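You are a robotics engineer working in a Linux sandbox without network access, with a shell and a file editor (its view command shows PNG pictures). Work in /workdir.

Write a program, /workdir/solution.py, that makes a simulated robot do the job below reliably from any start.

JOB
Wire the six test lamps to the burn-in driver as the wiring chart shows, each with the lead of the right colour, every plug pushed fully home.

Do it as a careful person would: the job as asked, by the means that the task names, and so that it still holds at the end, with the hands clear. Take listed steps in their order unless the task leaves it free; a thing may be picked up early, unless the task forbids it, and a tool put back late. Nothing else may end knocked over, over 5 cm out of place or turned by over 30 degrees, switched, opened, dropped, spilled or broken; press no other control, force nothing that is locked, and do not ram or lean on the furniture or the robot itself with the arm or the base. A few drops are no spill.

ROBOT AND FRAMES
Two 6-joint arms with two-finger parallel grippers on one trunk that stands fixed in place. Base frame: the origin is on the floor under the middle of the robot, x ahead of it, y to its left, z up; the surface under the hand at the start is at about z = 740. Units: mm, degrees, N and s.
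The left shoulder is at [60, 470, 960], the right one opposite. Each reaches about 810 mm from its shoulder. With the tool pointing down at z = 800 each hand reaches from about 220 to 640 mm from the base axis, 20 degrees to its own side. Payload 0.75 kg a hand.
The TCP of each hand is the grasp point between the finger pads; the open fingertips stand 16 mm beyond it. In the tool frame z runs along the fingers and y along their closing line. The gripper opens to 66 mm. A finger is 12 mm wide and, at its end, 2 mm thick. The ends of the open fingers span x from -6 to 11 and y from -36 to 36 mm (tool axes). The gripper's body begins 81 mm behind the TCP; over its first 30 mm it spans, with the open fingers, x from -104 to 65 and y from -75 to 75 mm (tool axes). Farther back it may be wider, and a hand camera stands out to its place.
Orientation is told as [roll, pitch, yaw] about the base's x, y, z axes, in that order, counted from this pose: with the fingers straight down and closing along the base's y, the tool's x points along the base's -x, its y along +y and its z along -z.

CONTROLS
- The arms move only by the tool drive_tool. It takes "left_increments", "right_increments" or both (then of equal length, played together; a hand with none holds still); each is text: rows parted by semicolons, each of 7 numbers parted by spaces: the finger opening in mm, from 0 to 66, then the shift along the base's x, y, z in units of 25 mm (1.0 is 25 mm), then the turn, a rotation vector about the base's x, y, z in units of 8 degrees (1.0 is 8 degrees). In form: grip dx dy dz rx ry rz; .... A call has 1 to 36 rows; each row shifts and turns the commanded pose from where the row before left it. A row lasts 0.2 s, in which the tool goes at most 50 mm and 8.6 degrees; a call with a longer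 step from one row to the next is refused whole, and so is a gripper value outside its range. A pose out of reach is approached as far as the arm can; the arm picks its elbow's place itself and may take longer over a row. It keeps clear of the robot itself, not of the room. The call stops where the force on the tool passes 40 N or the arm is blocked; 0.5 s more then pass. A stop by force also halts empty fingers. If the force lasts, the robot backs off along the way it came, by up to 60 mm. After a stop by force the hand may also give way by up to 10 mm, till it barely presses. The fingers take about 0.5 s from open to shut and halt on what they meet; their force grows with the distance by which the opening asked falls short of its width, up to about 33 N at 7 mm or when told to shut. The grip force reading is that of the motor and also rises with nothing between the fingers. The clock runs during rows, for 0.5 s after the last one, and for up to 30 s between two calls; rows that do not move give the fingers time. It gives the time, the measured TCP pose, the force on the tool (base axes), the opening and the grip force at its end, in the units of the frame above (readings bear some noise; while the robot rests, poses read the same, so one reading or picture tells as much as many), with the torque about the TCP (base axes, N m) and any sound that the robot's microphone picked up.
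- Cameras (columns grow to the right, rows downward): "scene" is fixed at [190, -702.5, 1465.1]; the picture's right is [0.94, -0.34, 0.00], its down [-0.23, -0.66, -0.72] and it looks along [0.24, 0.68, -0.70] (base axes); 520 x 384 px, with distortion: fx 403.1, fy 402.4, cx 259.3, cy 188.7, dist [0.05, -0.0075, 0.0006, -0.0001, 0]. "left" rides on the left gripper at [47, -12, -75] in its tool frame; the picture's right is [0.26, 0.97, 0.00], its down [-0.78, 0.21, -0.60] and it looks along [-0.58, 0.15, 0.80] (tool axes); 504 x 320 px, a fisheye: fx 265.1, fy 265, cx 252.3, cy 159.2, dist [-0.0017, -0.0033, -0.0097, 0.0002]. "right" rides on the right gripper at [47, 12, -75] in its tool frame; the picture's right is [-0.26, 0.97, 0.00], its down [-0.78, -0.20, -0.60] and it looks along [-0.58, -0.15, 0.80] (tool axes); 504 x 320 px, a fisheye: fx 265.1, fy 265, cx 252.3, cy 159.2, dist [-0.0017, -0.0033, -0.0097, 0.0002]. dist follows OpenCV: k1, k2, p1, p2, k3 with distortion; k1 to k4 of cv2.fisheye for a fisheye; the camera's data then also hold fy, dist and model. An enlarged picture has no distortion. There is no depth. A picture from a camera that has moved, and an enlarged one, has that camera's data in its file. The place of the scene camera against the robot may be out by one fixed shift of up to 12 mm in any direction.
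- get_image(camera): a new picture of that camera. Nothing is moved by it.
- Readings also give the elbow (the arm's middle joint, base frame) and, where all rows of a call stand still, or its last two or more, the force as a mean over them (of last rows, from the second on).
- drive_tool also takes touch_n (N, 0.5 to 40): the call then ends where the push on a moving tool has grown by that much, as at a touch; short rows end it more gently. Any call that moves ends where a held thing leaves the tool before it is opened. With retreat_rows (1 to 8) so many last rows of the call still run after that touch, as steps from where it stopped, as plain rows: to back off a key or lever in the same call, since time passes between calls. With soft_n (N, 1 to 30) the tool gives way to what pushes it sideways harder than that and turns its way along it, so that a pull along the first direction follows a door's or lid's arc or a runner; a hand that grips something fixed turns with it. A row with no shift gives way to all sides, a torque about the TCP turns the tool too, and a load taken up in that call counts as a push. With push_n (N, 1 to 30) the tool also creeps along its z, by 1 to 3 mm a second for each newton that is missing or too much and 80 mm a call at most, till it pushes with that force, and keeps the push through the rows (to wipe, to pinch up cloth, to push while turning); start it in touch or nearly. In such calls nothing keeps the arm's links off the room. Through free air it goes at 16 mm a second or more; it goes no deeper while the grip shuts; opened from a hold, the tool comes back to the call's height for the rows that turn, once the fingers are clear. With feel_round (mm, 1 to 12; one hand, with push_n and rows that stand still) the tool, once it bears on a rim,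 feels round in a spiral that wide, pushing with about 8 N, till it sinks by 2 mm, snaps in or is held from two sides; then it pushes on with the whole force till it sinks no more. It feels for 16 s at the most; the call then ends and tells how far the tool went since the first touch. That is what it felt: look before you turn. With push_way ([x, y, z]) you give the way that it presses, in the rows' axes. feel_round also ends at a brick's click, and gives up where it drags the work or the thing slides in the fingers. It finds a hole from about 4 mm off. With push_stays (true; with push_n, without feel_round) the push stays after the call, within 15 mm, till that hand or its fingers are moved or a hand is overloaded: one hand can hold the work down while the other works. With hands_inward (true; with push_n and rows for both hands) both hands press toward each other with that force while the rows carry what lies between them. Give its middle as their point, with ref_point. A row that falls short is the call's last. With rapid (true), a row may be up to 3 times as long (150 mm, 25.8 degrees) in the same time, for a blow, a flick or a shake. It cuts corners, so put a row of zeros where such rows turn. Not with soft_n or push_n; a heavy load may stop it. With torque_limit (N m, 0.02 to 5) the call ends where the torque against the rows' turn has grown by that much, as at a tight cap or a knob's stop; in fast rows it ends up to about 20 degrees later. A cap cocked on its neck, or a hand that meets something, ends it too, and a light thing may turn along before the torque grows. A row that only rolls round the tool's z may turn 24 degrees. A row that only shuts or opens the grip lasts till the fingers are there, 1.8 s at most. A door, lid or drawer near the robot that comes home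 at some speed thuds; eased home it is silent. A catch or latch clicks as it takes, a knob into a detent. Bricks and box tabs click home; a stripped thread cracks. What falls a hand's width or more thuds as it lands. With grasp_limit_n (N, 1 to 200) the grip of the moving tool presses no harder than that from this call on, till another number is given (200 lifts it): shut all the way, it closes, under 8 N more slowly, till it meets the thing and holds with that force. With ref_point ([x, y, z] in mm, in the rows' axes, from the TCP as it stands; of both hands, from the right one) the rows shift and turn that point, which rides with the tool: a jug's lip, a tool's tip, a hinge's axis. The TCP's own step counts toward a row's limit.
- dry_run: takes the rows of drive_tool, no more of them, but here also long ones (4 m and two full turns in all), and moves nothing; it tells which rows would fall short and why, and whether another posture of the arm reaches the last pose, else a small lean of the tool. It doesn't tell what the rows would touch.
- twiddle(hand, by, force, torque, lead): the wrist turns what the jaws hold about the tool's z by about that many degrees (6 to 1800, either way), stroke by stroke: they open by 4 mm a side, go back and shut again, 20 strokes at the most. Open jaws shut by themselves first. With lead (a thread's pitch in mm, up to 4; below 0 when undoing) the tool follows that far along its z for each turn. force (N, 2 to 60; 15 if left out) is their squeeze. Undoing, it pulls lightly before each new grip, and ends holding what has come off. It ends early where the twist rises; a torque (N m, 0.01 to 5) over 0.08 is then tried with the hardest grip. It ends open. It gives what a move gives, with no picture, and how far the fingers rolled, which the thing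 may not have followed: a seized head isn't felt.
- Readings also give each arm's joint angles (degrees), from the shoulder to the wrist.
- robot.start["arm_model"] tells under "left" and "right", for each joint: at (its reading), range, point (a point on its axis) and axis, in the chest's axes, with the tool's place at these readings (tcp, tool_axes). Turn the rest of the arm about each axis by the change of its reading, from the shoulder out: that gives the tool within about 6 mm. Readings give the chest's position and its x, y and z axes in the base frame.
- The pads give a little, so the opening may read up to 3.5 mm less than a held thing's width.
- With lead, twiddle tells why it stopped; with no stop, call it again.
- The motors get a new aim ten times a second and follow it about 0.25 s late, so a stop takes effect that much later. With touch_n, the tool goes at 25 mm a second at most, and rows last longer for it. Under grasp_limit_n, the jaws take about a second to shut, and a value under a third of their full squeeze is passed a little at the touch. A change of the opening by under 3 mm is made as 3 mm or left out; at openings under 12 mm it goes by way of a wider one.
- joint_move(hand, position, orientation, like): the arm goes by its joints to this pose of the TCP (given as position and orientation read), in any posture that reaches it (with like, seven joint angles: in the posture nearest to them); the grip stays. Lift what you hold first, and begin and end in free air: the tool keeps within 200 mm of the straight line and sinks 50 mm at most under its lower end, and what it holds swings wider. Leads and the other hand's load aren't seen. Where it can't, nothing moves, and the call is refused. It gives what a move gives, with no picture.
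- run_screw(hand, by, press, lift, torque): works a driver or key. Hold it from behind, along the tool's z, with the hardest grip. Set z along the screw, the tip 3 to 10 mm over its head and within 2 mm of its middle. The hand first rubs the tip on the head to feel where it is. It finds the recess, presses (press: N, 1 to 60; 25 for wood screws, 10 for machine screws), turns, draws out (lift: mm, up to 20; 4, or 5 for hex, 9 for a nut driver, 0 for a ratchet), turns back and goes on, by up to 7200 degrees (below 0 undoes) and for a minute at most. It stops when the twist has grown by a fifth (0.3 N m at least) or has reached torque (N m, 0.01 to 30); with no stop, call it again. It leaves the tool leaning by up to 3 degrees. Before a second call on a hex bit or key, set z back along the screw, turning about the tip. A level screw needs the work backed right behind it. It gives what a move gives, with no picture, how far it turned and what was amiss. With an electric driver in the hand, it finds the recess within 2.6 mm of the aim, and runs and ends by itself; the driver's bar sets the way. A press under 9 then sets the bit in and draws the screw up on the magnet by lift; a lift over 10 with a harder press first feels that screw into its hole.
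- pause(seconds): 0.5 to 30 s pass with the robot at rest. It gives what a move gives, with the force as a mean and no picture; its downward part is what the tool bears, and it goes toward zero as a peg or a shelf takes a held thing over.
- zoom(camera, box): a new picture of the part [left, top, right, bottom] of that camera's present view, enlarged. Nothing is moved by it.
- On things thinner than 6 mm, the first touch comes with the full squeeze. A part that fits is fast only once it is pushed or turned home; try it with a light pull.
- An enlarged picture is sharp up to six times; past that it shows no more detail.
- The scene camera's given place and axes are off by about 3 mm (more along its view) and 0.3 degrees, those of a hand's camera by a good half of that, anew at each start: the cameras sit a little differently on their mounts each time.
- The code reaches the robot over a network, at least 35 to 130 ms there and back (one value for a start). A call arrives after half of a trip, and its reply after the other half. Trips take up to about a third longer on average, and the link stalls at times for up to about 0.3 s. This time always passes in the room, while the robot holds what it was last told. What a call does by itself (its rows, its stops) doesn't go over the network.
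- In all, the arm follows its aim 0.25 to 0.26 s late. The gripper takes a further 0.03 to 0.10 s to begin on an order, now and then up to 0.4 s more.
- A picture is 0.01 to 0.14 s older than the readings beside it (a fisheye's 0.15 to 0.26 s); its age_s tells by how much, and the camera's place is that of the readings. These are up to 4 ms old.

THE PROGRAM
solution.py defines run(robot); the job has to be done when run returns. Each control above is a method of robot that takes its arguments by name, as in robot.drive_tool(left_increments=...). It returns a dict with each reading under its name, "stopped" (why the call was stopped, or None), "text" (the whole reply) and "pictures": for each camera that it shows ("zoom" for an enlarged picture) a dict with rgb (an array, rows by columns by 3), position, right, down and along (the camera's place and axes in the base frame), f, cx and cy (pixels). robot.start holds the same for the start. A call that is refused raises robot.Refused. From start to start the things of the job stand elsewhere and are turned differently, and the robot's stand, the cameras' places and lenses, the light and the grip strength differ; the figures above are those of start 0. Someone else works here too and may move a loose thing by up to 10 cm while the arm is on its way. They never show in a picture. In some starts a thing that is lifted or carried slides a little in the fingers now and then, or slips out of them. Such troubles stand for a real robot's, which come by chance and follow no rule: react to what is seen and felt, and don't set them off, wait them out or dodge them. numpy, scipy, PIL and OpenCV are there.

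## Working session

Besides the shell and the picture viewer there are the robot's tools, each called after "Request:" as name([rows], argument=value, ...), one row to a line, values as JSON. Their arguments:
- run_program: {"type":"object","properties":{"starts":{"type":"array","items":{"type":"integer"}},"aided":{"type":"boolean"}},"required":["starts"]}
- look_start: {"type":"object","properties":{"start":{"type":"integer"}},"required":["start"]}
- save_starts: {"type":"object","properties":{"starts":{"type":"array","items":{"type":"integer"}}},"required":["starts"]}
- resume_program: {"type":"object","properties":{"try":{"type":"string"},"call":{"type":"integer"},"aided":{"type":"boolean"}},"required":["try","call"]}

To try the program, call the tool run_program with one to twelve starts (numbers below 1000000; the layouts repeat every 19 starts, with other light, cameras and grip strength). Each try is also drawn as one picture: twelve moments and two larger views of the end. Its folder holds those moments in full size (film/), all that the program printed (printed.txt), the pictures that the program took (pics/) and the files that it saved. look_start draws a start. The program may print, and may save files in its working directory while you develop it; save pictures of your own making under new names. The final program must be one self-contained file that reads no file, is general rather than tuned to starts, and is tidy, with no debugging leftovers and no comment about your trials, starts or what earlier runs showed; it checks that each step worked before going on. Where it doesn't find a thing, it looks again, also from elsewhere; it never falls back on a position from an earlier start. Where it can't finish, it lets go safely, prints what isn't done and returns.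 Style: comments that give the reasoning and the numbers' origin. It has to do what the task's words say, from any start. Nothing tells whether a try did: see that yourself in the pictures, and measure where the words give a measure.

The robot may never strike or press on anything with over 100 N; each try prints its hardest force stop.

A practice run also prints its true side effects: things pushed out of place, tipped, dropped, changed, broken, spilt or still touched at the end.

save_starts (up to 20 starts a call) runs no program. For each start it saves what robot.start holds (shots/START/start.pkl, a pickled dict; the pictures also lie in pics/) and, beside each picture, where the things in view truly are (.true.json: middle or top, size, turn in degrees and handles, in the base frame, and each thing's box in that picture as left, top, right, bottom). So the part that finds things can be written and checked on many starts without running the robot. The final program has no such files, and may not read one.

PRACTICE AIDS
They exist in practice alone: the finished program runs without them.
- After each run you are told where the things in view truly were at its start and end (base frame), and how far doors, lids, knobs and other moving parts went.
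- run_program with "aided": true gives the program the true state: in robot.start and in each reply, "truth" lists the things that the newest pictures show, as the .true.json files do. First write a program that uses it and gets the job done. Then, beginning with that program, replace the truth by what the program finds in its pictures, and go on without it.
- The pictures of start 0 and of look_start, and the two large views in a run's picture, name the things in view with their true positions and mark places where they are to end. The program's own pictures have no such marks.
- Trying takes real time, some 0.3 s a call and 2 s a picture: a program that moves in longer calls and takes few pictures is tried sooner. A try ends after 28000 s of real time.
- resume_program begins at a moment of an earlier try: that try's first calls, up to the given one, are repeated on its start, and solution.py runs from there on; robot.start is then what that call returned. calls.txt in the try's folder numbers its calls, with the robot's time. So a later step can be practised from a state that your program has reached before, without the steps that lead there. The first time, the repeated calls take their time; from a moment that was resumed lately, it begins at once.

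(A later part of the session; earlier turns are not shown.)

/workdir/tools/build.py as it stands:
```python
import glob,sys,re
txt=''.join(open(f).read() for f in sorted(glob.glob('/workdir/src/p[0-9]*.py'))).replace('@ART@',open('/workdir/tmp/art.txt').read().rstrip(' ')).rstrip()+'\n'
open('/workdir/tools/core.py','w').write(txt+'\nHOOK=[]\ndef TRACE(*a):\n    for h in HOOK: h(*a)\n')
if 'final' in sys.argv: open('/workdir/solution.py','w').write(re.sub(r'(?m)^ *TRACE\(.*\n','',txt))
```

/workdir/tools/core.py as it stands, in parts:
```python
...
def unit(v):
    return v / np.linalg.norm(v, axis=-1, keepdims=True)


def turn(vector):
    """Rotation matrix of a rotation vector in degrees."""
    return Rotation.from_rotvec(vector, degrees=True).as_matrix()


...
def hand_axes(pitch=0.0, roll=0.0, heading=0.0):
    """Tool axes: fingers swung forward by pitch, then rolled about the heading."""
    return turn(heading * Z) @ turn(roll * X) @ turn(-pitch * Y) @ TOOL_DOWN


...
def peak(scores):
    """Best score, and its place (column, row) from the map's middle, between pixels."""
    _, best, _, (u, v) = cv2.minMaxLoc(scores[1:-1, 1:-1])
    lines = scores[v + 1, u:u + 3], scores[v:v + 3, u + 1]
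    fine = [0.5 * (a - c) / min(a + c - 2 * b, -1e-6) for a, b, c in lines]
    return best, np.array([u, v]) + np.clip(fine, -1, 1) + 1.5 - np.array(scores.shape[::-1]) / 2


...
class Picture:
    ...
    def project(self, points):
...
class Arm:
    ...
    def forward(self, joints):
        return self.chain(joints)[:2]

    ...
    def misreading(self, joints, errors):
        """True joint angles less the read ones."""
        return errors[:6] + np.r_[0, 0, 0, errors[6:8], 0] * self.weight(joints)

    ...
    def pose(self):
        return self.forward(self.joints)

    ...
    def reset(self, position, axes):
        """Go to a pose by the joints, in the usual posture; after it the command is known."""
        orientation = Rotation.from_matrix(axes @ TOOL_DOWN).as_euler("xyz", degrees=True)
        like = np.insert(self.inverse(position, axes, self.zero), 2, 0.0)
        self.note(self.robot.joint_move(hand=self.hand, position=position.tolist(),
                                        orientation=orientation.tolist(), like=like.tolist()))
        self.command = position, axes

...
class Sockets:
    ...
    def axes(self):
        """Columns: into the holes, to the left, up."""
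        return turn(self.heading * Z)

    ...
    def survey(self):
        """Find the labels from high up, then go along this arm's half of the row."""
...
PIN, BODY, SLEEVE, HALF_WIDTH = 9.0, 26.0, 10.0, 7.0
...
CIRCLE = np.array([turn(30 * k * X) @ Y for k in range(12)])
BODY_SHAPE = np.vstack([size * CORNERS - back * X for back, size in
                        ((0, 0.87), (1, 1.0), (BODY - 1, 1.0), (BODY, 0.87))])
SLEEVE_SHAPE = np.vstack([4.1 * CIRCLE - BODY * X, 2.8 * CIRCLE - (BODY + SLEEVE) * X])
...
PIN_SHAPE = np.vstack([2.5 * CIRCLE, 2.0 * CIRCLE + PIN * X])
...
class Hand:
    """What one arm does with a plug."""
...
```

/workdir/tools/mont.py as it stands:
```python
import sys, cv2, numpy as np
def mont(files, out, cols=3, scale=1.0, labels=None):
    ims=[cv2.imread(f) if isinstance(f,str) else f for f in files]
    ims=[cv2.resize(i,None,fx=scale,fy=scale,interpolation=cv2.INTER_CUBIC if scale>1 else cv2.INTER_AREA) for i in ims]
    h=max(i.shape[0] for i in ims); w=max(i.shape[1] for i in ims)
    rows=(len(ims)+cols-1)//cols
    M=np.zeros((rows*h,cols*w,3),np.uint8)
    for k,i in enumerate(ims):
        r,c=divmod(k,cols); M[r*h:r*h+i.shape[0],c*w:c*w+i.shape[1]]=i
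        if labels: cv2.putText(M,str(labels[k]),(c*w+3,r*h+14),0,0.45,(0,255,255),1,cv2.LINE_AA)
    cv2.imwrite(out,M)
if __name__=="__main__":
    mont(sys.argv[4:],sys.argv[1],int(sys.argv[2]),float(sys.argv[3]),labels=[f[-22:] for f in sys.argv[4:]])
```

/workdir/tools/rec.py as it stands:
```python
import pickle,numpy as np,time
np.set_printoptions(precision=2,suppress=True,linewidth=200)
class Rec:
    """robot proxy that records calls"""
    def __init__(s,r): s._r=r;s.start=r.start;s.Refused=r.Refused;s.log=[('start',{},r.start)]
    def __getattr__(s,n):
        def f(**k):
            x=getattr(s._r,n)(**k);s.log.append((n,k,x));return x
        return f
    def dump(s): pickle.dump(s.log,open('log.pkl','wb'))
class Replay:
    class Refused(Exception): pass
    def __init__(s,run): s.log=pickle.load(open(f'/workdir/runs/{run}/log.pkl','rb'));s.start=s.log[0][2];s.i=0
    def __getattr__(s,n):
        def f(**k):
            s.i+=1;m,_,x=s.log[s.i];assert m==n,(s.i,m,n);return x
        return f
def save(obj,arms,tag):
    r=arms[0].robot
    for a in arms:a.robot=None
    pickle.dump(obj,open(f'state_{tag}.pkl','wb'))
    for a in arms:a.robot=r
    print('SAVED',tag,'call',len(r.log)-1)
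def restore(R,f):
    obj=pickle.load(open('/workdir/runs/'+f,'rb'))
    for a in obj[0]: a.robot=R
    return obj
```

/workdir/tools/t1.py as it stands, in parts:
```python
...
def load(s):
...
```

View /workdir/tmp/m.png

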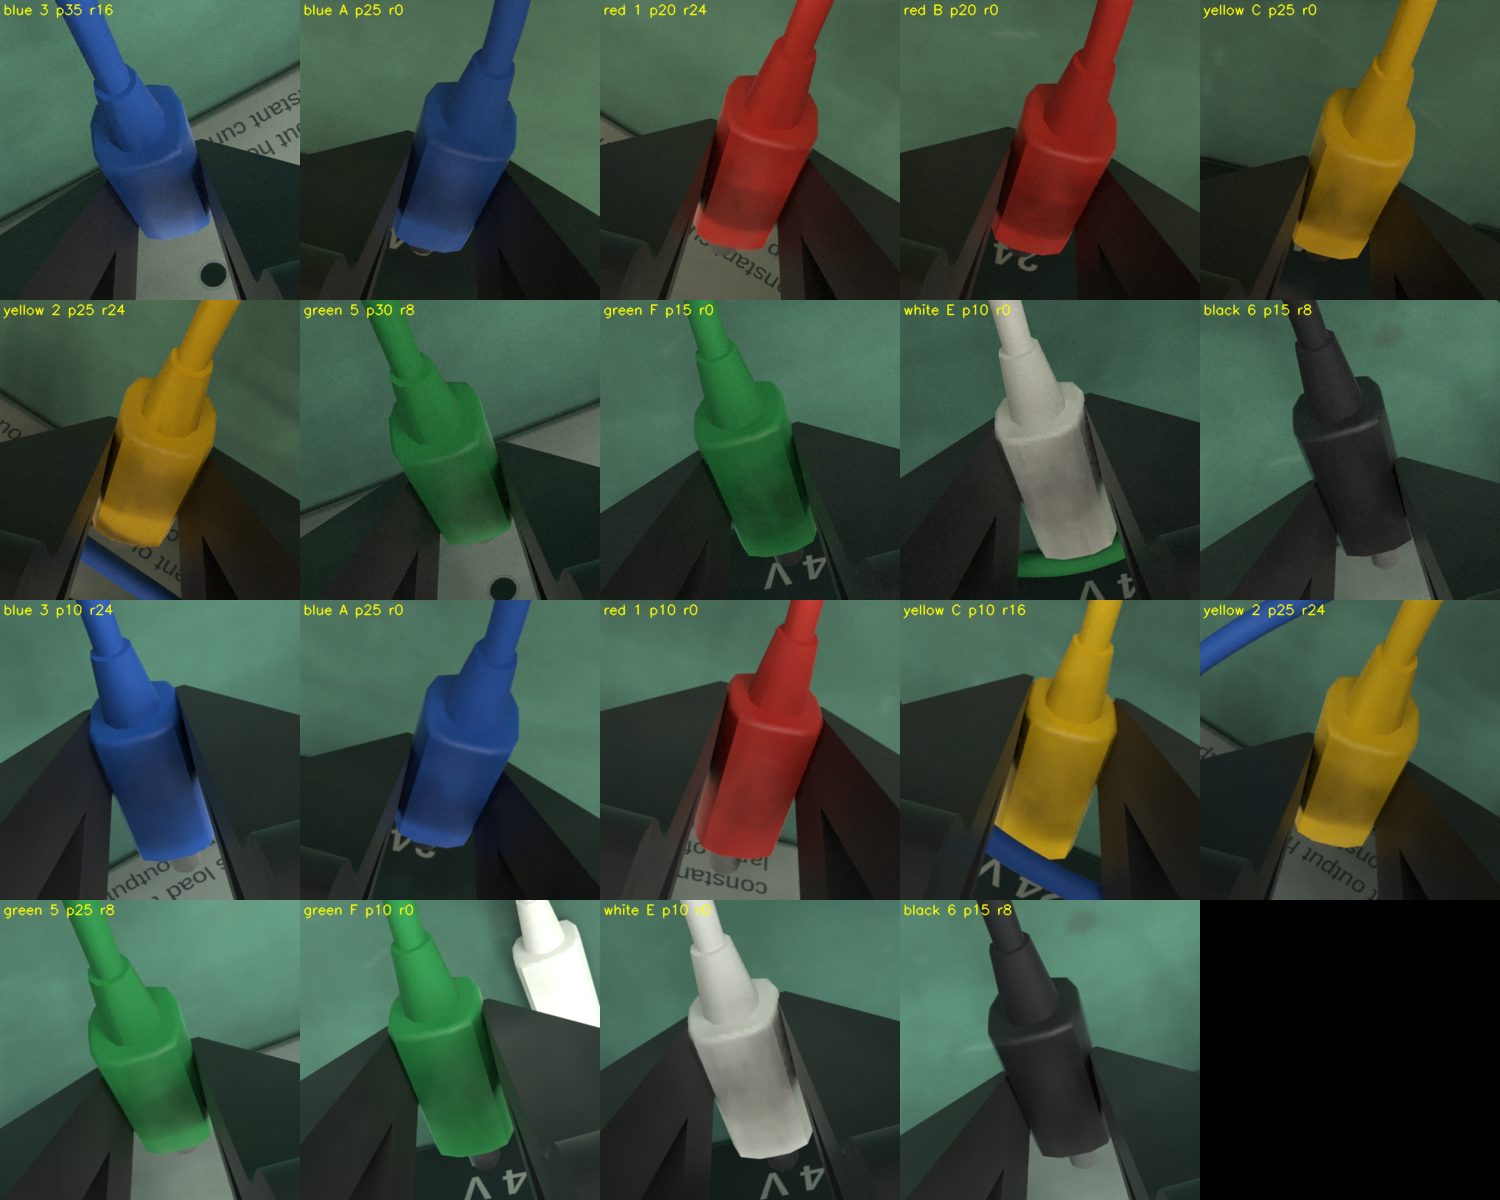

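```bash
cd /workdir && cat > /tmp/a.py <<'E'
import sys; sys.path.insert(0,'/workdir/tools')
from core import *
from rec import *
from mont import mont
R=Replay('022_start4')
H=[Hand(R,h) for h in('left','right')]
for h in H: h.arm.reset(*h.arm.rest)
S=H[0].sockets
f=S.fit
def fit():
    f();print([''.join(s) for s in S.sightings.values()],np.array([S.distance,S.heading,S.table]),S.arm.errors[:6])
S.fit=fit
try:S.survey()
except Setback as e: print(e)
mont([np.uint8(p.rgb[::-1,::-1,::-1]) for p in S.sightings],'tmp/m.png',3,1,[''.join(s) for s in S.sightings.values()])
E
python3 /tmp/a.py
```

```text
['146AB235C'] [547.95  -1.34 740.  ] [-0.   -0.01 -0.01  0.08 -0.05  0.13]
['146AB235C', ''] [547.95  -1.34 740.  ] [-0.   -0.01 -0.01  0.08 -0.05  0.13]
['146AB235C', '', ''] [547.95  -1.34 740.  ] [-0.   -0.01 -0.01  0.08 -0.05  0.13]
['146AB235C', '', '', ''] [547.95  -1.34 740.  ] [-0.   -0.01 -0.01  0.08 -0.05  0.13]
['146AB235C', '', '', '', ''] [547.95  -1.34 740.  ] [-0.   -0.01 -0.01  0.08 -0.05  0.13]
['146AB235C', '', '', '', '', ''] [547.95  -1.34 740.  ] [-0.   -0.01 -0.01  0.08 -0.05  0.13]
['146AB235C', '', '', '', '', '', ''] [547.95  -1.34 740.  ] [-0.   -0.01 -0.01  0.08 -0.05  0.13]
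['146AB235C', '', '', '', '', '', '', ''] [547.95  -1.34 740.  ] [-0.   -0.01 -0.01  0.08 -0.05  0.13]
['146AB235C', '', '', '', '', '', '', '', ''] [547.95  -1.34 740.  ] [-0.   -0.01 -0.01  0.08 -0.05  0.13]
['146AB235C', '', '', '', '', '', '', '', '', ''] [547.95  -1.34 740.  ] [-0.   -0.01 -0.01  0.08 -0.05  0.13]
['146AB235C', '', '', '', '', '', '', '', '', '', ''] [547.95  -1.34 740.  ] [-0.   -0.01 -0.01  0.08 -0.05  0.13]
['14C253B6DA', '', '', '', '', '', '', '', '', '', ''] [547.66  -1.35 740.  ] [-0.   -0.01 -0.01  0.08 -0.05  0.13]
the left camera saw too few labels
```

View /workdir/tmp/m.png

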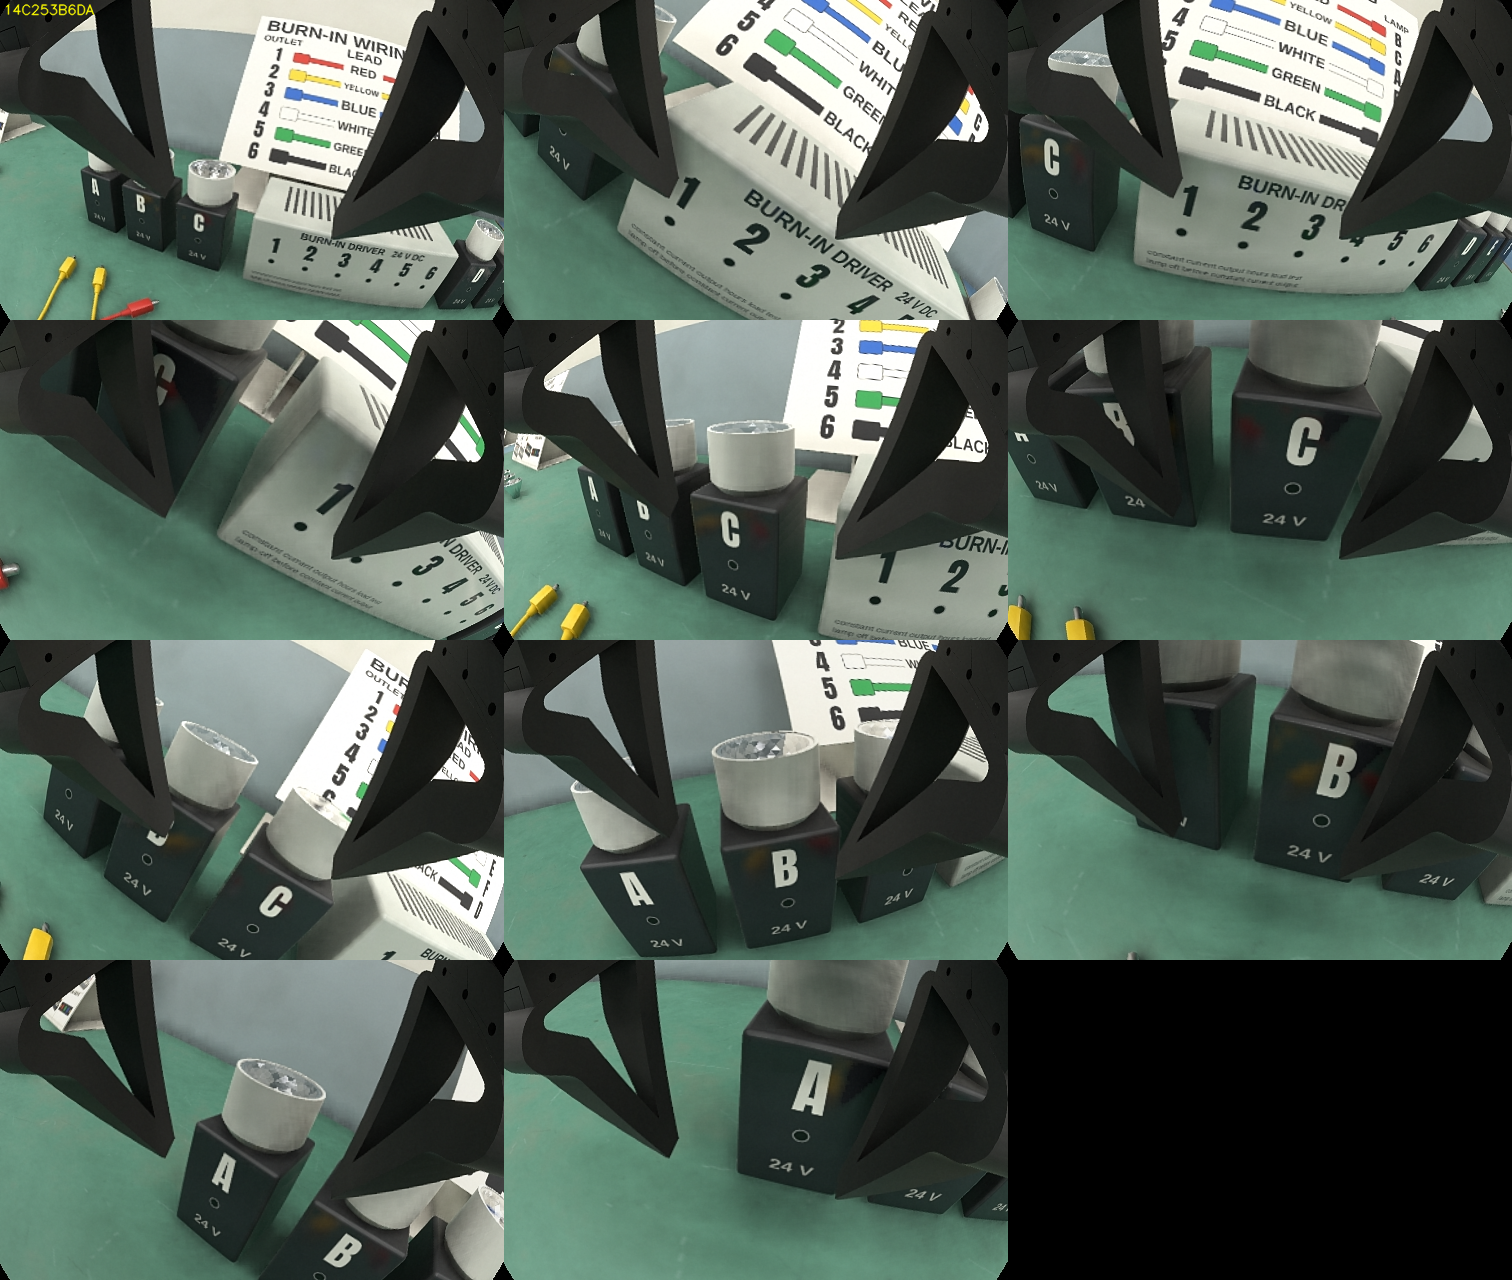

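```bash
cd /workdir && cat > src/p5_outline.py <<'E'
def edge_map(image, faint):
    """Each edge's direction as cosine and sine of the doubled angle; all clear edges count 1."""
    smooth = cv2.GaussianBlur(image, (0, 0), 1.0)
    right, down = (np.atleast_3d(cv2.Sobel(smooth, -1, *order)) for order in ((1, 0), (0, 1)))
    cosine, sine, strength = (part.sum(axis=2) for part in (
        right ** 2 - down ** 2, 2 * right * down, right ** 2 + down ** 2))
    return np.dstack([cosine, sine]) / (cv2.dilate(strength, np.ones((5, 5))) + faint)[..., None]


def fit_outline(picture, front, axes, slack):
    """Fit a plug's outline to an enlarged picture, near a guessed pose.

    Gives the share of the outline that was found, the front face's place, and how far the pin
    is tilted up from the guess. The size tells the distance and the shortening tells the tilt;
    slack is how many steps of 2.5 mm and 6 degrees are tried to either side.
    """
    size, border = 168, 24
    shrink = size / picture.grey.shape[1]
    small = cv2.resize(picture.rgb, None, fx=shrink, fy=shrink, interpolation=cv2.INTER_AREA)
    edges = np.pad(edge_map(np.log(small + 20), 0.3), [(border, border)] * 2 + [(0, 0)])

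    def likeness(middle, tilt):
        tilted = axes @ turn(-tilt * Y)
        drawing = np.zeros(picture.grey.shape, np.uint8)
        for shape in BODY_SHAPE, SLEEVE_SHAPE:
            pixels = picture.project(middle + (shape + BODY / 2 * X) @ tilted.T)
            cv2.fillConvexPoly(drawing, cv2.convexHull(np.int32(16 * pixels)), 255, shift=4)
        drawing = cv2.resize(drawing, small.shape[1::-1], interpolation=cv2.INTER_AREA)
        outline = edge_map(np.float32(drawing), 1e5)
        score, shift = peak(cv2.matchTemplate(edges, outline, cv2.TM_CCORR) / np.sum(outline ** 2))
        depth = (middle - picture.position) @ picture.axes[:, 2]
        return score, tilt, middle + picture.axes[:, :2] @ (shift * depth / shrink / picture.focal)

    middle, tilt = front - BODY / 2 * axes[:, 0], 0.0
    for step, count in (1.0, slack), (0.5, 2), (0.25, 1), (0.12, 1):
        steps, sight = step * np.arange(-count, count + 1), unit(middle - picture.position)
        score, tilt, middle = max((likeness(middle + 2.5 * farther * sight, tilt + 6 * up)
                                   for farther in steps for up in steps), key=lambda f: f[0])
    return score, middle + BODY / 2 * axes @ turn(-tilt * Y)[:, 0], tilt


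E
python3 tools/build.py; cat > /tmp/a.py <<'E'
import sys; sys.path.insert(0,'/workdir/tools')
from core import *
from rec import *
from mont import mont
def draw(z,front,axes):
    im=np.uint8(z.rgb[...,::-1]).copy()
    for sh in BODY_SHAPE,SLEEVE_SHAPE,PIN_SHAPE:
        cv2.polylines(im,[cv2.convexHull(np.int32(16*z.project(front+sh@axes.T)))],True,(255,0,255),1,cv2.LINE_AA,4)
    return im
if __name__=='__main__':
  ims=[];lab=[]
  for run in('022_start0','022_start1'):
    arms,H,Zs=restore(None,run+'/state_z.pkl')
    for c,n,z,front,pitch,roll in Zs:
        a=z.arm;tcp,T=a.forward(z.joints+a.misreading(z.joints,a.errors));axes=T@hand_axes(pitch).T
        t=time.time();s,f,tilt=fit_outline(z,tcp+T@front,axes,3)
        print(run,a.hand,c,n,pitch,'%.2f'%s,(f-tcp-T@front)@axes,'%.1f'%tilt,'%.2fs'%(time.time()-t))
        ims.append(draw(z,f,axes@turn(-tilt*Y)));lab.append(f'{c} {n} p{pitch} r{roll}')
  mont([ims[i] for i in(0,1,2,7,8,9,13,16,18)],'tmp/m.png',3,1)
E
cp /tmp/a.py tools/t3.py; python3 /tmp/a.py
```

```text
022_start0 right blue 3 35 0.74 [ 1.23 -0.34 -0.34] 3.0 0.28s
022_start0 left blue A 25 0.78 [ 0.76  1.18 -0.57] 3.8 0.30s
022_start0 left red 1 20 0.87 [-0.24  1.02 -0.47] 3.0 0.33s
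022_start0 left red B 20 0.85 [-0.27  1.3  -0.36] -1.5 0.31s
022_start0 left yellow C 25 0.78 [ 0.19  0.32 -0.  ] 0.7 0.31s
022_start0 left yellow 2 25 0.86 [ 1.19  1.15 -1.1 ] 3.8 0.34s
022_start0 right green 5 30 0.69 [-0.04 -0.66 -0.28] 1.5 0.30s
022_start0 right green F 15 0.69 [ 1.77 -0.31 -0.83] 3.7 0.31s
022_start0 right white E 10 0.80 [ 2.31 -0.19 -1.3 ] 5.3 0.33s
022_start0 right black 6 15 0.73 [ 1.03 -0.42 -1.79] 5.3 0.33s
022_start1 right blue 3 10 0.71 [ 3.7  -2.   -5.03] 0.7 0.28s
022_start1 left blue A 25 0.78 [ 1.18  1.43 -0.85] 6.7 0.28s
022_start1 left red 1 10 0.86 [-0.51  0.84  1.53] 6.0 0.30s
022_start1 left yellow C 10 0.82 [ 3.77  1.82 -5.24] 3.7 0.28s
022_start1 left yellow 2 25 0.88 [ 0.32  0.8  -0.58] 2.3 0.29s
022_start1 right green 5 25 0.67 [ 1.27 -1.1  -0.25] 1.5 0.28s
022_start1 right green F 10 0.67 [ 1.02 -1.09 -0.82] 4.5 0.29s
022_start1 right white E 10 0.75 [ 0.93 -1.08 -0.64] 3.7 0.24s
022_start1 right black 6 15 0.73 [ 0.49 -0.65 -0.5 ] 3.0 0.27s
```

View /workdir/tmp/m.png

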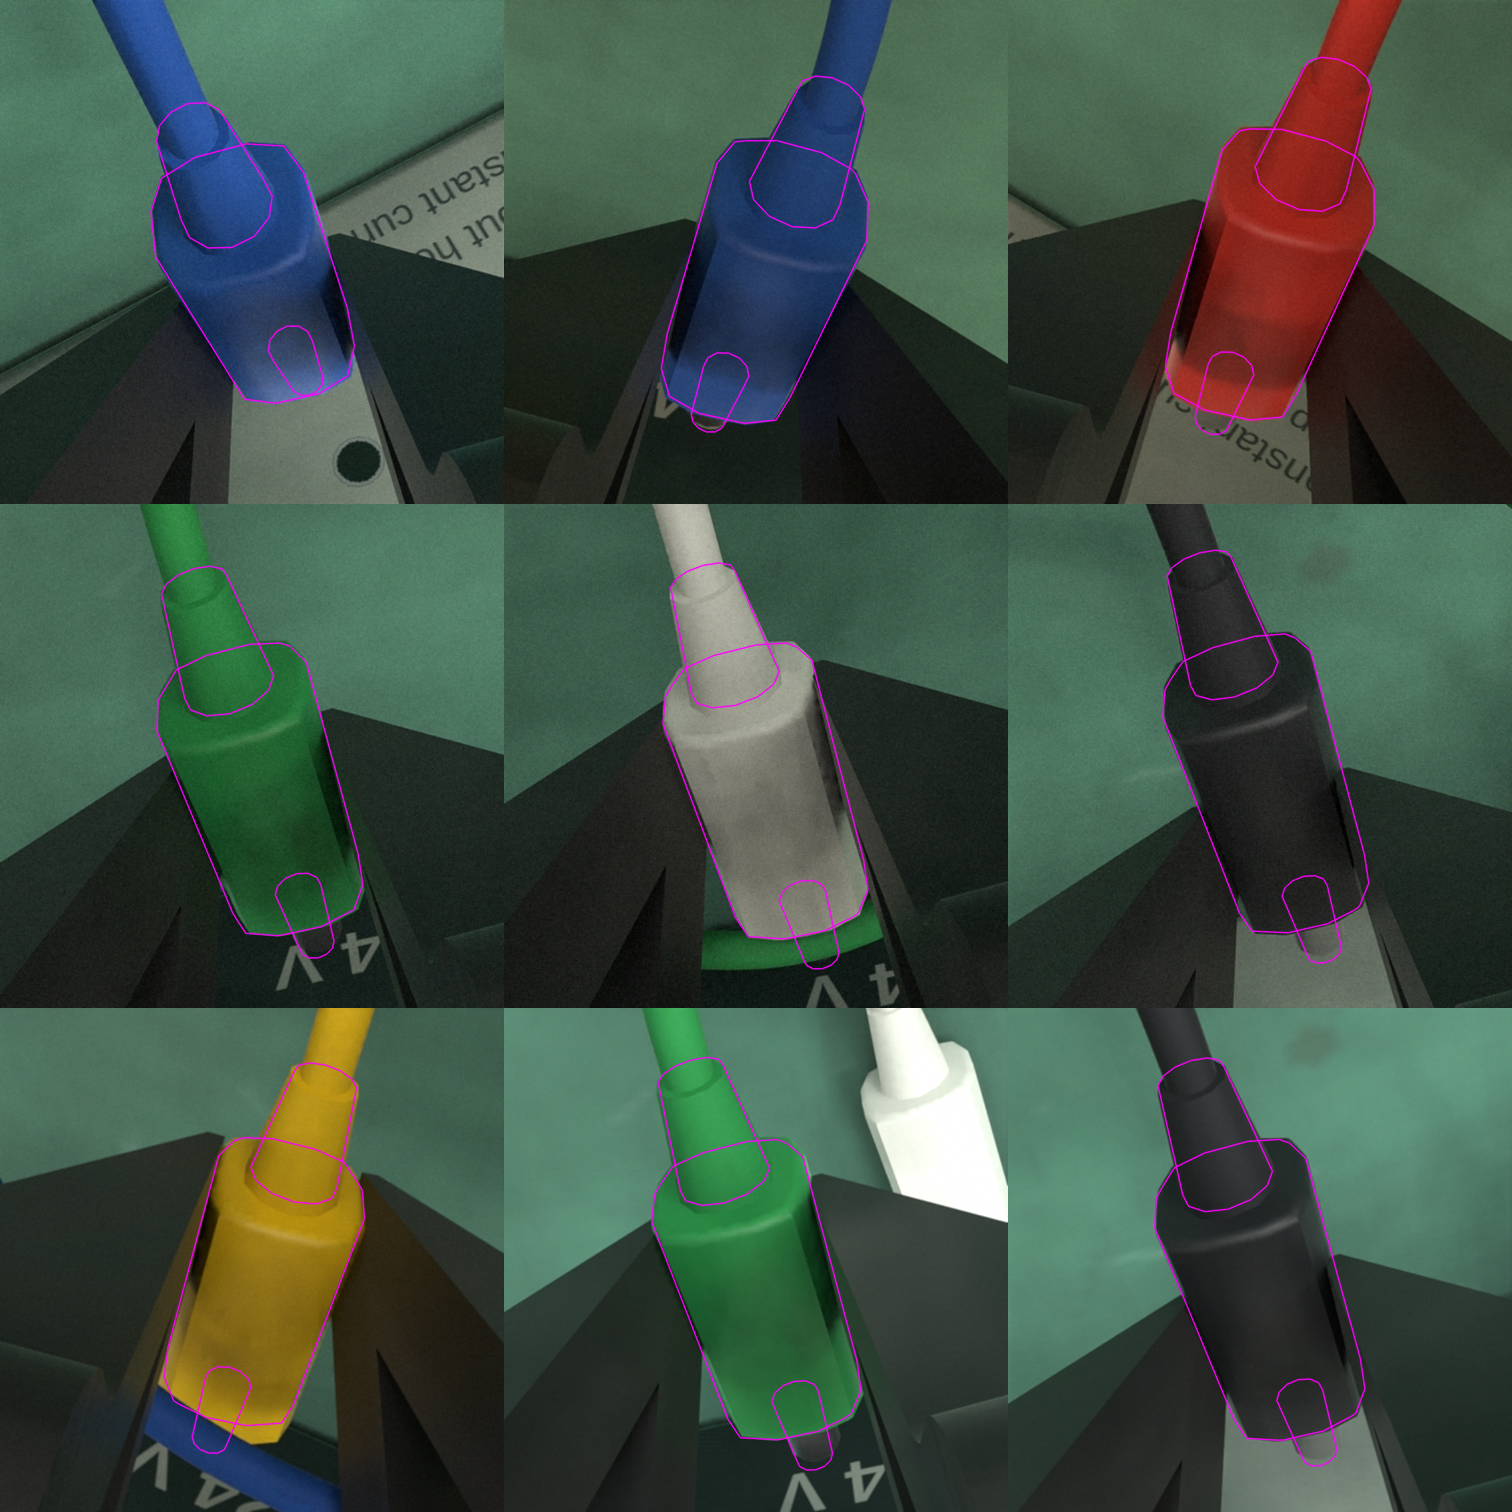

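```bash
cd /workdir && cat > tools/t4.py <<'E'
import sys; sys.path.insert(0,'/workdir/tools')
import core
from core import *
from rec import *
from scipy.optimize import minimize
from scipy.ndimage import map_coordinates
D=[]
for run in('022_start0','022_start1'):
    arms,H,Zs=restore(None,run+'/state_z.pkl')
    for c,n,z,front,pitch,roll in Zs:
        a=z.arm;tcp,T=a.forward(z.joints+a.misreading(z.joints,a.errors));axes=T@hand_axes(pitch).T
        sm=cv2.GaussianBlur(np.log(z.rgb+20),(0,0),1.5)
        D.append((c,n,z,tcp+T@front,axes,edge_map(sm,0.06)))
del D[13]
def shapes(p):
    L,S,r0,r1,fl,co,ch=p
    C=np.vstack([np.array([(0,7,-fl),(0,7,fl),(0,co,co)])@turn(90*k*X) for k in range(4)])
    B=np.vstack([s*C-b*X for b,s in((0,ch),(1,1),(L-1,1),(L,ch))])
    return B,np.vstack([r0*CIRCLE-L*X,r1*CIRCLE-(L+S)*X]),np.vstack([2*CIRCLE-L*X,2*CIRCLE-(L+S+12)*X])
def score(d,sh,v):
    c,n,z,f,axes,E=d;A=axes@turn(-v[3]*Y);P=[cv2.convexHull(np.float32(z.project(f+axes@v[:3]+s@A.T)))[:,0] for s in sh]
    tot=0;w=0
    for i in(0,1):
        a=P[i];b=np.roll(a,-1,0);t=(np.arange(12)+.5)/12
        q=(a[:,None]+t[None,:,None]*(b-a)[:,None]).reshape(-1,2);l=np.repeat(np.linalg.norm(b-a,axis=1),12);u=np.repeat(unit(b-a),12,0)
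        for j in range(3):
            if j!=i:
                aa=P[j];e=unit(np.roll(aa,-1,0)-aa);dist=((q[:,None]-aa)*np.c_[e[:,1],-e[:,0]]).sum(-1).max(1);l=l*np.clip(dist/2+.5,0,1)
        e=[map_coordinates(E[...,k],q.T[::-1],order=1) for k in(0,1)]
        tot+=np.sum(l*(e[0]*(u[:,1]**2-u[:,0]**2)-e[1]*2*u[:,0]*u[:,1]));w+=l.sum()
    return tot/w
p=np.array([26,10.8,4.1,2.8,2.4,5.7,.87]);V=[]
for d in D:
    s,f,t=fit_outline(d[2],d[3],d[4],0);V.append(np.r_[(f-d[3])@d[4],t])
for it in range(5):
    sh=shapes(p)
    V=[minimize(lambda v:-score(d,sh,v),v,method='Nelder-Mead',options=dict(initial_simplex=v+np.vstack([np.zeros(4),np.diag([.4,.2,.4,1.5])]),xatol=.02,fatol=1e-4)).x for d,v in zip(D,V)]
    r=minimize(lambda p:-np.mean([score(d,shapes(p),v) for d,v in zip(D,V)]),p,method='Nelder-Mead',options=dict(initial_simplex=p+np.vstack([np.zeros(7),np.diag([.3,.6,.2,.1,.5,.1,.05])]),maxfev=250));p=r.x
    print(p,r.fun,np.median(V,0),flush=True)
for d,v in zip(D,V):print(d[0],d[1],v,score(d,shapes(p),v))
E
python3 tools/t4.py
```

```text
[26.    9.44  4.34  2.92  2.23  5.74  0.88] -0.5614232952727458 [-0.1   0.07  0.12  3.18]
[25.99  9.54  4.35  2.92  2.17  5.74  0.89] -0.5738246498808667 [-0.2   0.06  0.07  2.97]
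[25.99  9.57  4.35  2.93  2.15  5.75  0.89] -0.5791087704161878 [-0.19  0.05  0.03  2.84]
[25.99  9.6   4.36  2.93  2.15  5.75  0.9 ] -0.5814574014512915 [-0.18  0.05 -0.01  2.78]
[25.99  9.62  4.36  2.93  2.15  5.75  0.9 ] -0.5823665601868651 [-0.17  0.05 -0.04  2.76]
blue 3 [-0.36  0.11  0.33  1.41] 0.6012767425502809
blue A [-0.79  0.79  0.45  1.86] 0.6050068759178524
red 1 [-0.56  0.98 -0.16  2.97] 0.6379364803835457
red B [-0.34  1.32 -0.21 -1.21] 0.6091999863341843
yellow C [-0.19  0.32  0.36  0.7 ] 0.583615780490063
yellow 2 [ 0.74  1.11 -0.5   4.52] 0.5656038402930156
green 5 [-0.15 -0.64 -0.85  0.18] 0.5619302471435046
green F [ 1.73 -0.44 -0.71  4.74] 0.5309683246768062
white E [ 1.53 -0.01 -0.74  3.35] 0.5790346826716843
black 6 [ 0.95 -0.47 -1.53  6.15] 0.6197902123579022
blue 3 [ 1.39 -1.61  0.32  4.55] 0.4495292714170695
blue A [-0.71  0.89  0.24  3.29] 0.6127008600837667
red 1 [-0.5   0.92  1.54  6.4 ] 0.6378980592622068
yellow 2 [-0.57  0.59  0.07  1.59] 0.7044902052027685
green 5 [ 1.13 -1.22  0.31  3.27] 0.5160941489774449
green F [-0.13 -0.56 -0.19  0.07] 0.5081306723049536
white E [-0.19 -0.78  0.11  0.86] 0.5774933095629408
black 6 [ 0.26 -0.59 -0.32  2.56] 0.5818983837335812
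```

```bash
cd /workdir && ls shots shots/0 shots/0/pics; cat > /tmp/a.py <<'E'
import json,glob,numpy as np
for s in sorted(glob.glob('shots/*'),key=lambda s:int(s.split('/')[1])):
    P=set()
    for f in glob.glob(s+'/**/*.true.json',recursive=True):
        d=json.load(open(f))
        if s=='shots/0' and 'left' in f: print(str(d)[:600])
        for t in (d if isinstance(d,list) else d.get('things',[])):
            if 'plug' in t['name']: P.add((t['name'][:2],*[round(v) for v in (t.get('middle') or t.get('top'))[:2]],round((np.ravel(t['turn'])[-1]+180)%180-90)))
    print(s[6:],' '.join('%s(%d,%d,%d)'%p for p in sorted(P,key=lambda p:-p[2])))
E
python3 /tmp/a.py
```

```text
shots:
0
1
10
11
12
13
14
15
16
17
18
2
3
4
5
6
7
8
9

shots/0:
pics
start.pkl

shots/0/pics:
000_left.json
000_left.png
000_left.true.json
000_right.json
000_right.png
000_right.true.json
000_scene.json
000_scene.png
000_scene.true.jsonTraceback (most recent call last):
  File "/tmp/a.py", line 8, in <module>
    if 'plug' in t['name']: P.add((t['name'][:2],*[round(v) for v in (t.get('middle') or t.get('top'))[:2]],round((np.ravel(t['turn'])[-1]+180)%180-90)))
                                                                     ~~~~~~~~~~~~~~~~~~~~~~~~~~~~~~~~~^^^^
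TypeError: 'NoneType' object is not subscriptable
```

```bash
cd /workdir && python3 -c "
import json;d=json.load(open('shots/0/pics/000_left.true.json'));print(str(d)[:500])"
```

```text
{'time_s': 0.0, 'things': [{'name': 'red lead', 'centre': [332.0, 166.0, 745.0], 'corners': [[427.0, 156.0, 748.0], [258.0, 213.0, 743.0], [248.0, 174.0, 742.0], [426.0, 101.0, 747.0]], 'top_z': 749.0, 'box': [166, -63, 292, 64]}, {'name': 'red plug', 'centre': [446.0, 146.0, 747.0], 'size': [14.0, 14.0, 46.0], 'yaw': -117.0, 'tilt': 87, 'foot_top_z': [739.0, 755.0], 'box': [187, 59, 209, 84]}, {'name': 'red plug', 'centre': [445.0, 91.0, 747.0], 'size': [14.0, 14.0, 46.0], 'yaw': -116.0, 'tilt'
```

```bash
cd /workdir && cat > /tmp/a.py <<'E'
import json,glob,numpy as np
for s in sorted(glob.glob('shots/*'),key=lambda s:int(s.split('/')[1])):
    P=set()
    for f in glob.glob(s+'/**/*.true.json',recursive=True):
        for t in json.load(open(f))['things']:
            if 'plug' in t['name']: P.add((t['name'][0],*[round(v) for v in t['centre'][:2]],round((t['yaw']+180)%180-90)))
    print(s[6:],' '.join('%s(%d,%d,%d)'%p for p in sorted(P,key=lambda p:-p[2])))
E
python3 /tmp/a.py
```

```text
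0 y(430,257,0) y(395,195,6) r(446,146,-27) r(445,91,-26) b(473,45,-3) b(470,-15,-3) g(483,-102,-1) g(480,-163,-2) w(387,-314,11) w(398,-373,11)
1 y(420,249,-36) y(385,200,-36) r(402,140,18) r(421,84,18) b(493,43,-22) b(471,-13,-22) g(456,-103,0) g(455,-163,0) w(480,-318,7) w(488,-378,7)
2 y(480,318,0) y(479,258,0) r(469,157,-27) r(442,104,-27) b(442,48,-19) b(423,-9,-19) g(404,-71,-3) g(401,-131,-3) w(440,-308,-17) w(423,-365,-17)
3 y(409,296,-21) y(387,240,-22) r(482,176,1) r(483,116,0) b(451,48,-6) b(443,-12,-7) g(423,-50,-19) g(413,-110,-21) w(457,-348,-4) w(465,-409,-11)
4 y(434,279,15) y(444,232,28) r(434,167,-35) r(418,107,-34) b(390,20,17) b(395,-24,20) g(470,-76,8) g(474,-135,0) w(433,-325,44) w(438,-373,-1)
5 y(442,247,9) y(449,189,6) r(401,121,-23) r(384,75,-22) b(421,16,19) b(434,-36,13) g(415,-106,-8) g(416,-162,-11) w(437,-356,-14) w(423,-414,-14)
6 y(478,284,0) y(478,224,-1) r(413,176,32) r(449,125,33) b(465,55,-34) b(422,6,-32) g(423,-71,-9) g(413,-131,-9) w(477,-353,5) w(481,-413,5)
7 y(431,292,-8) y(422,232,-8) r(470,183,-7) r(463,123,-7) b(409,63,13) b(422,4,13) g(438,-71,4) g(442,-131,4) w(435,-331,3) w(438,-391,3)
8 y(432,274,-16) y(415,216,-16) r(468,171,13) r(482,112,13) b(406,39,8) b(414,-21,8) g(403,-73,21) g(425,-129,21) w(485,-338,-9) w(475,-397,-9)
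9 y(484,316,-25) y(459,261,-25) r(434,137,1) r(411,67,-4) b(441,33,-11) b(430,-24,-17) g(486,-97,3) g(488,-155,-1) w(440,-359,8) w(449,-418,8)
10 y(465,323,-22) y(443,267,-22) r(444,173,29) r(472,120,28) b(437,48,8) b(442,-2,7) g(437,-62,10) g(448,-122,10) w(409,-298,20) w(429,-355,20)
11 y(444,319,19) y(463,263,19) r(420,138,2) r(422,78,2) b(451,13,11) b(463,-46,11) g(468,-99,2) g(470,-159,2) w(464,-291,-3) w(460,-351,-3)
12 y(447,304,7) y(454,244,7) r(387,165,24) r(415,113,22) b(423,41,-3) b(417,-19,-6) g(472,-67,-4) g(468,-127,-4) w(408,-337,-17) w(410,-389,-13)
13 y(384,257,18) y(403,200,19) r(441,148,-19) r(412,92,-11) b(467,45,5) b(472,-14,5) g(465,-80,7) g(472,-140,7) w(358,-315,39) w(395,-362,38)
14 y(401,293,-25) y(375,239,-25) r(423,162,20) r(444,106,20) b(418,64,11) b(429,5,11) g(455,-45,13) g(468,-103,13) w(461,-317,6) w(468,-377,6)
15 y(392,250,-19) y(372,193,-19) r(464,170,5) r(468,110,5) b(410,40,16) b(417,-1,4) g(480,-14,-1) g(478,-74,-2) w(460,-290,1) w(460,-350,1)
16 y(386,267,-32) y(354,216,-32) r(416,165,2) r(418,105,2) b(482,25,-4) b(478,-35,-4) g(472,-103,7) g(487,-144,7) w(463,-335,-7) w(456,-394,-7)
17 y(445,274,-1) y(444,213,-1) r(413,133,-11) r(401,74,-11) b(400,23,16) b(419,-33,15) g(420,-79,-16) g(407,-137,-10) w(443,-355,-8) w(434,-414,-8)
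18 y(430,290,3) y(432,230,3) r(440,181,-9) r(431,121,-9) b(494,92,-18) b(475,35,-18) g(431,-106,9) g(435,-165,4) w(437,-308,16) w(454,-366,16)
```

```bash
cd /workdir && cat > /tmp/a.py <<'E'
import sys; sys.path.insert(0,'/workdir/tools')
from core import *
from rec import *
from mont import mont
L=Replay('022_start1').log;h='right';ims=[]
for i in range(203,213):
    n,k,x=L[i]
    print(i,n,x.get(h+'_position'),x.get(h+'_orientation'),x.get(h+'_joint angles'),x.get(h+'_gripper_width'),x.get(h+'_contact_force'),x.get('stopped'))
    if n=='get_image': ims.append(np.uint8(x['pictures'][h]['rgb'])[::-1,::-1,::-1])
print(L[209][1]);print(L[209][2].keys())
mont(ims,'tmp/m.png',2,1.5)
E
python3 /tmp/a.py
```

```text
203 drive_tool [500.8, -338.2, 836.4] [15.5, -10.1, -8.3] [11.8, 23.3, 0.0, 105.1, 18.1, 38.4, 5.7] 24.1 [12.4, 3.6, -6.3] None
204 drive_tool [420.8, -342.7, 853.8] [3.6, 10.6, -3.1] [15.9, 21.3, 0.0, 102.8, 7.5, 65.0, 15.5] 65.8 [0.8, -0.6, -8.4] None
205 get_image None None None None None None
206 drive_tool [466.8, -384.7, 814.9] [3.3, -10.4, 3.4] [10.9, 20.8, 0.0, 113.1, 3.4, 35.4, 4.6] 50.0 [5.5, 1.4, 3.6] None
207 get_image None None None None None None
208 drive_tool [482.3, -383.4, 786.3] [3.3, -11.2, 3.5] [10.7, 26.5, 0.0, 110.6, 3.7, 31.4, 3.8] 25.9 [-13.4, -0.8, 7.9] None
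209 drive_tool [483.3, -382.9, 783.6] [3.7, -12.0, 2.1] [10.8, 26.7, 0.0, 111.2, 3.8, 29.7, 5.1] 25.9 [-5.4, -0.8, 3.9] stopped in row 4 (right hand): the force on the tool passed its limit at 44 N (the readings are from after the stop); the commanded pose is now the measured one
210 drive_tool [483.3, -383.4, 783.9] [3.6, -12.3, 2.3] [10.8, 26.5, 0.0, 111.5, 3.6, 29.4, 5.1] 25.5 [11.5, 4.5, -3.6] None
211 drive_tool [483.2, -383.7, 784.0] [3.5, -12.3, 2.4] [10.7, 26.5, 0.0, 111.5, 3.5, 29.4, 5.1] 25.5 [10.5, 4.8, -3.0] None
212 drive_tool [474.7, -384.8, 833.9] [3.6, -13.3, 3.7] [10.7, 18.4, 0.0, 112.9, 3.4, 35.2, 4.0] 22.8 [13.1, 1.3, -7.5] None
{'right_increments': '26.00000 -0.19815 -0.03361 -0.37805 -0.01196 0.09233 -0.07212;26.00000 -0.00253 -0.02313 -0.33448 -0.00180 0.00397 -0.02340;26.00000 -0.00180 -0.01731 -0.25083 -0.00137 0.00296 -0.01734;26.00000 -0.00058 -0.00576 -0.08361 -0.00046 0.00098 -0.00574'}
dict_keys(['stopped', 'text', 'time_s', 'left_position', 'left_orientation', 'left_contact_force', 'left_moment', 'left_gripper_width', 'left_grip_force', 'left_joint angles', 'left_elbow', 'right_position', 'right_orientation', 'right_contact_force', 'right_moment', 'right_gripper_width', 'right_grip_force', 'right_joint angles', 'right_elbow', "right joints allow a turn about the tool's z of", 'chest position', 'chest axes', 'stops so far', 'stopped in row 4 (right hand)', 'truth', 'pictures'])
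```

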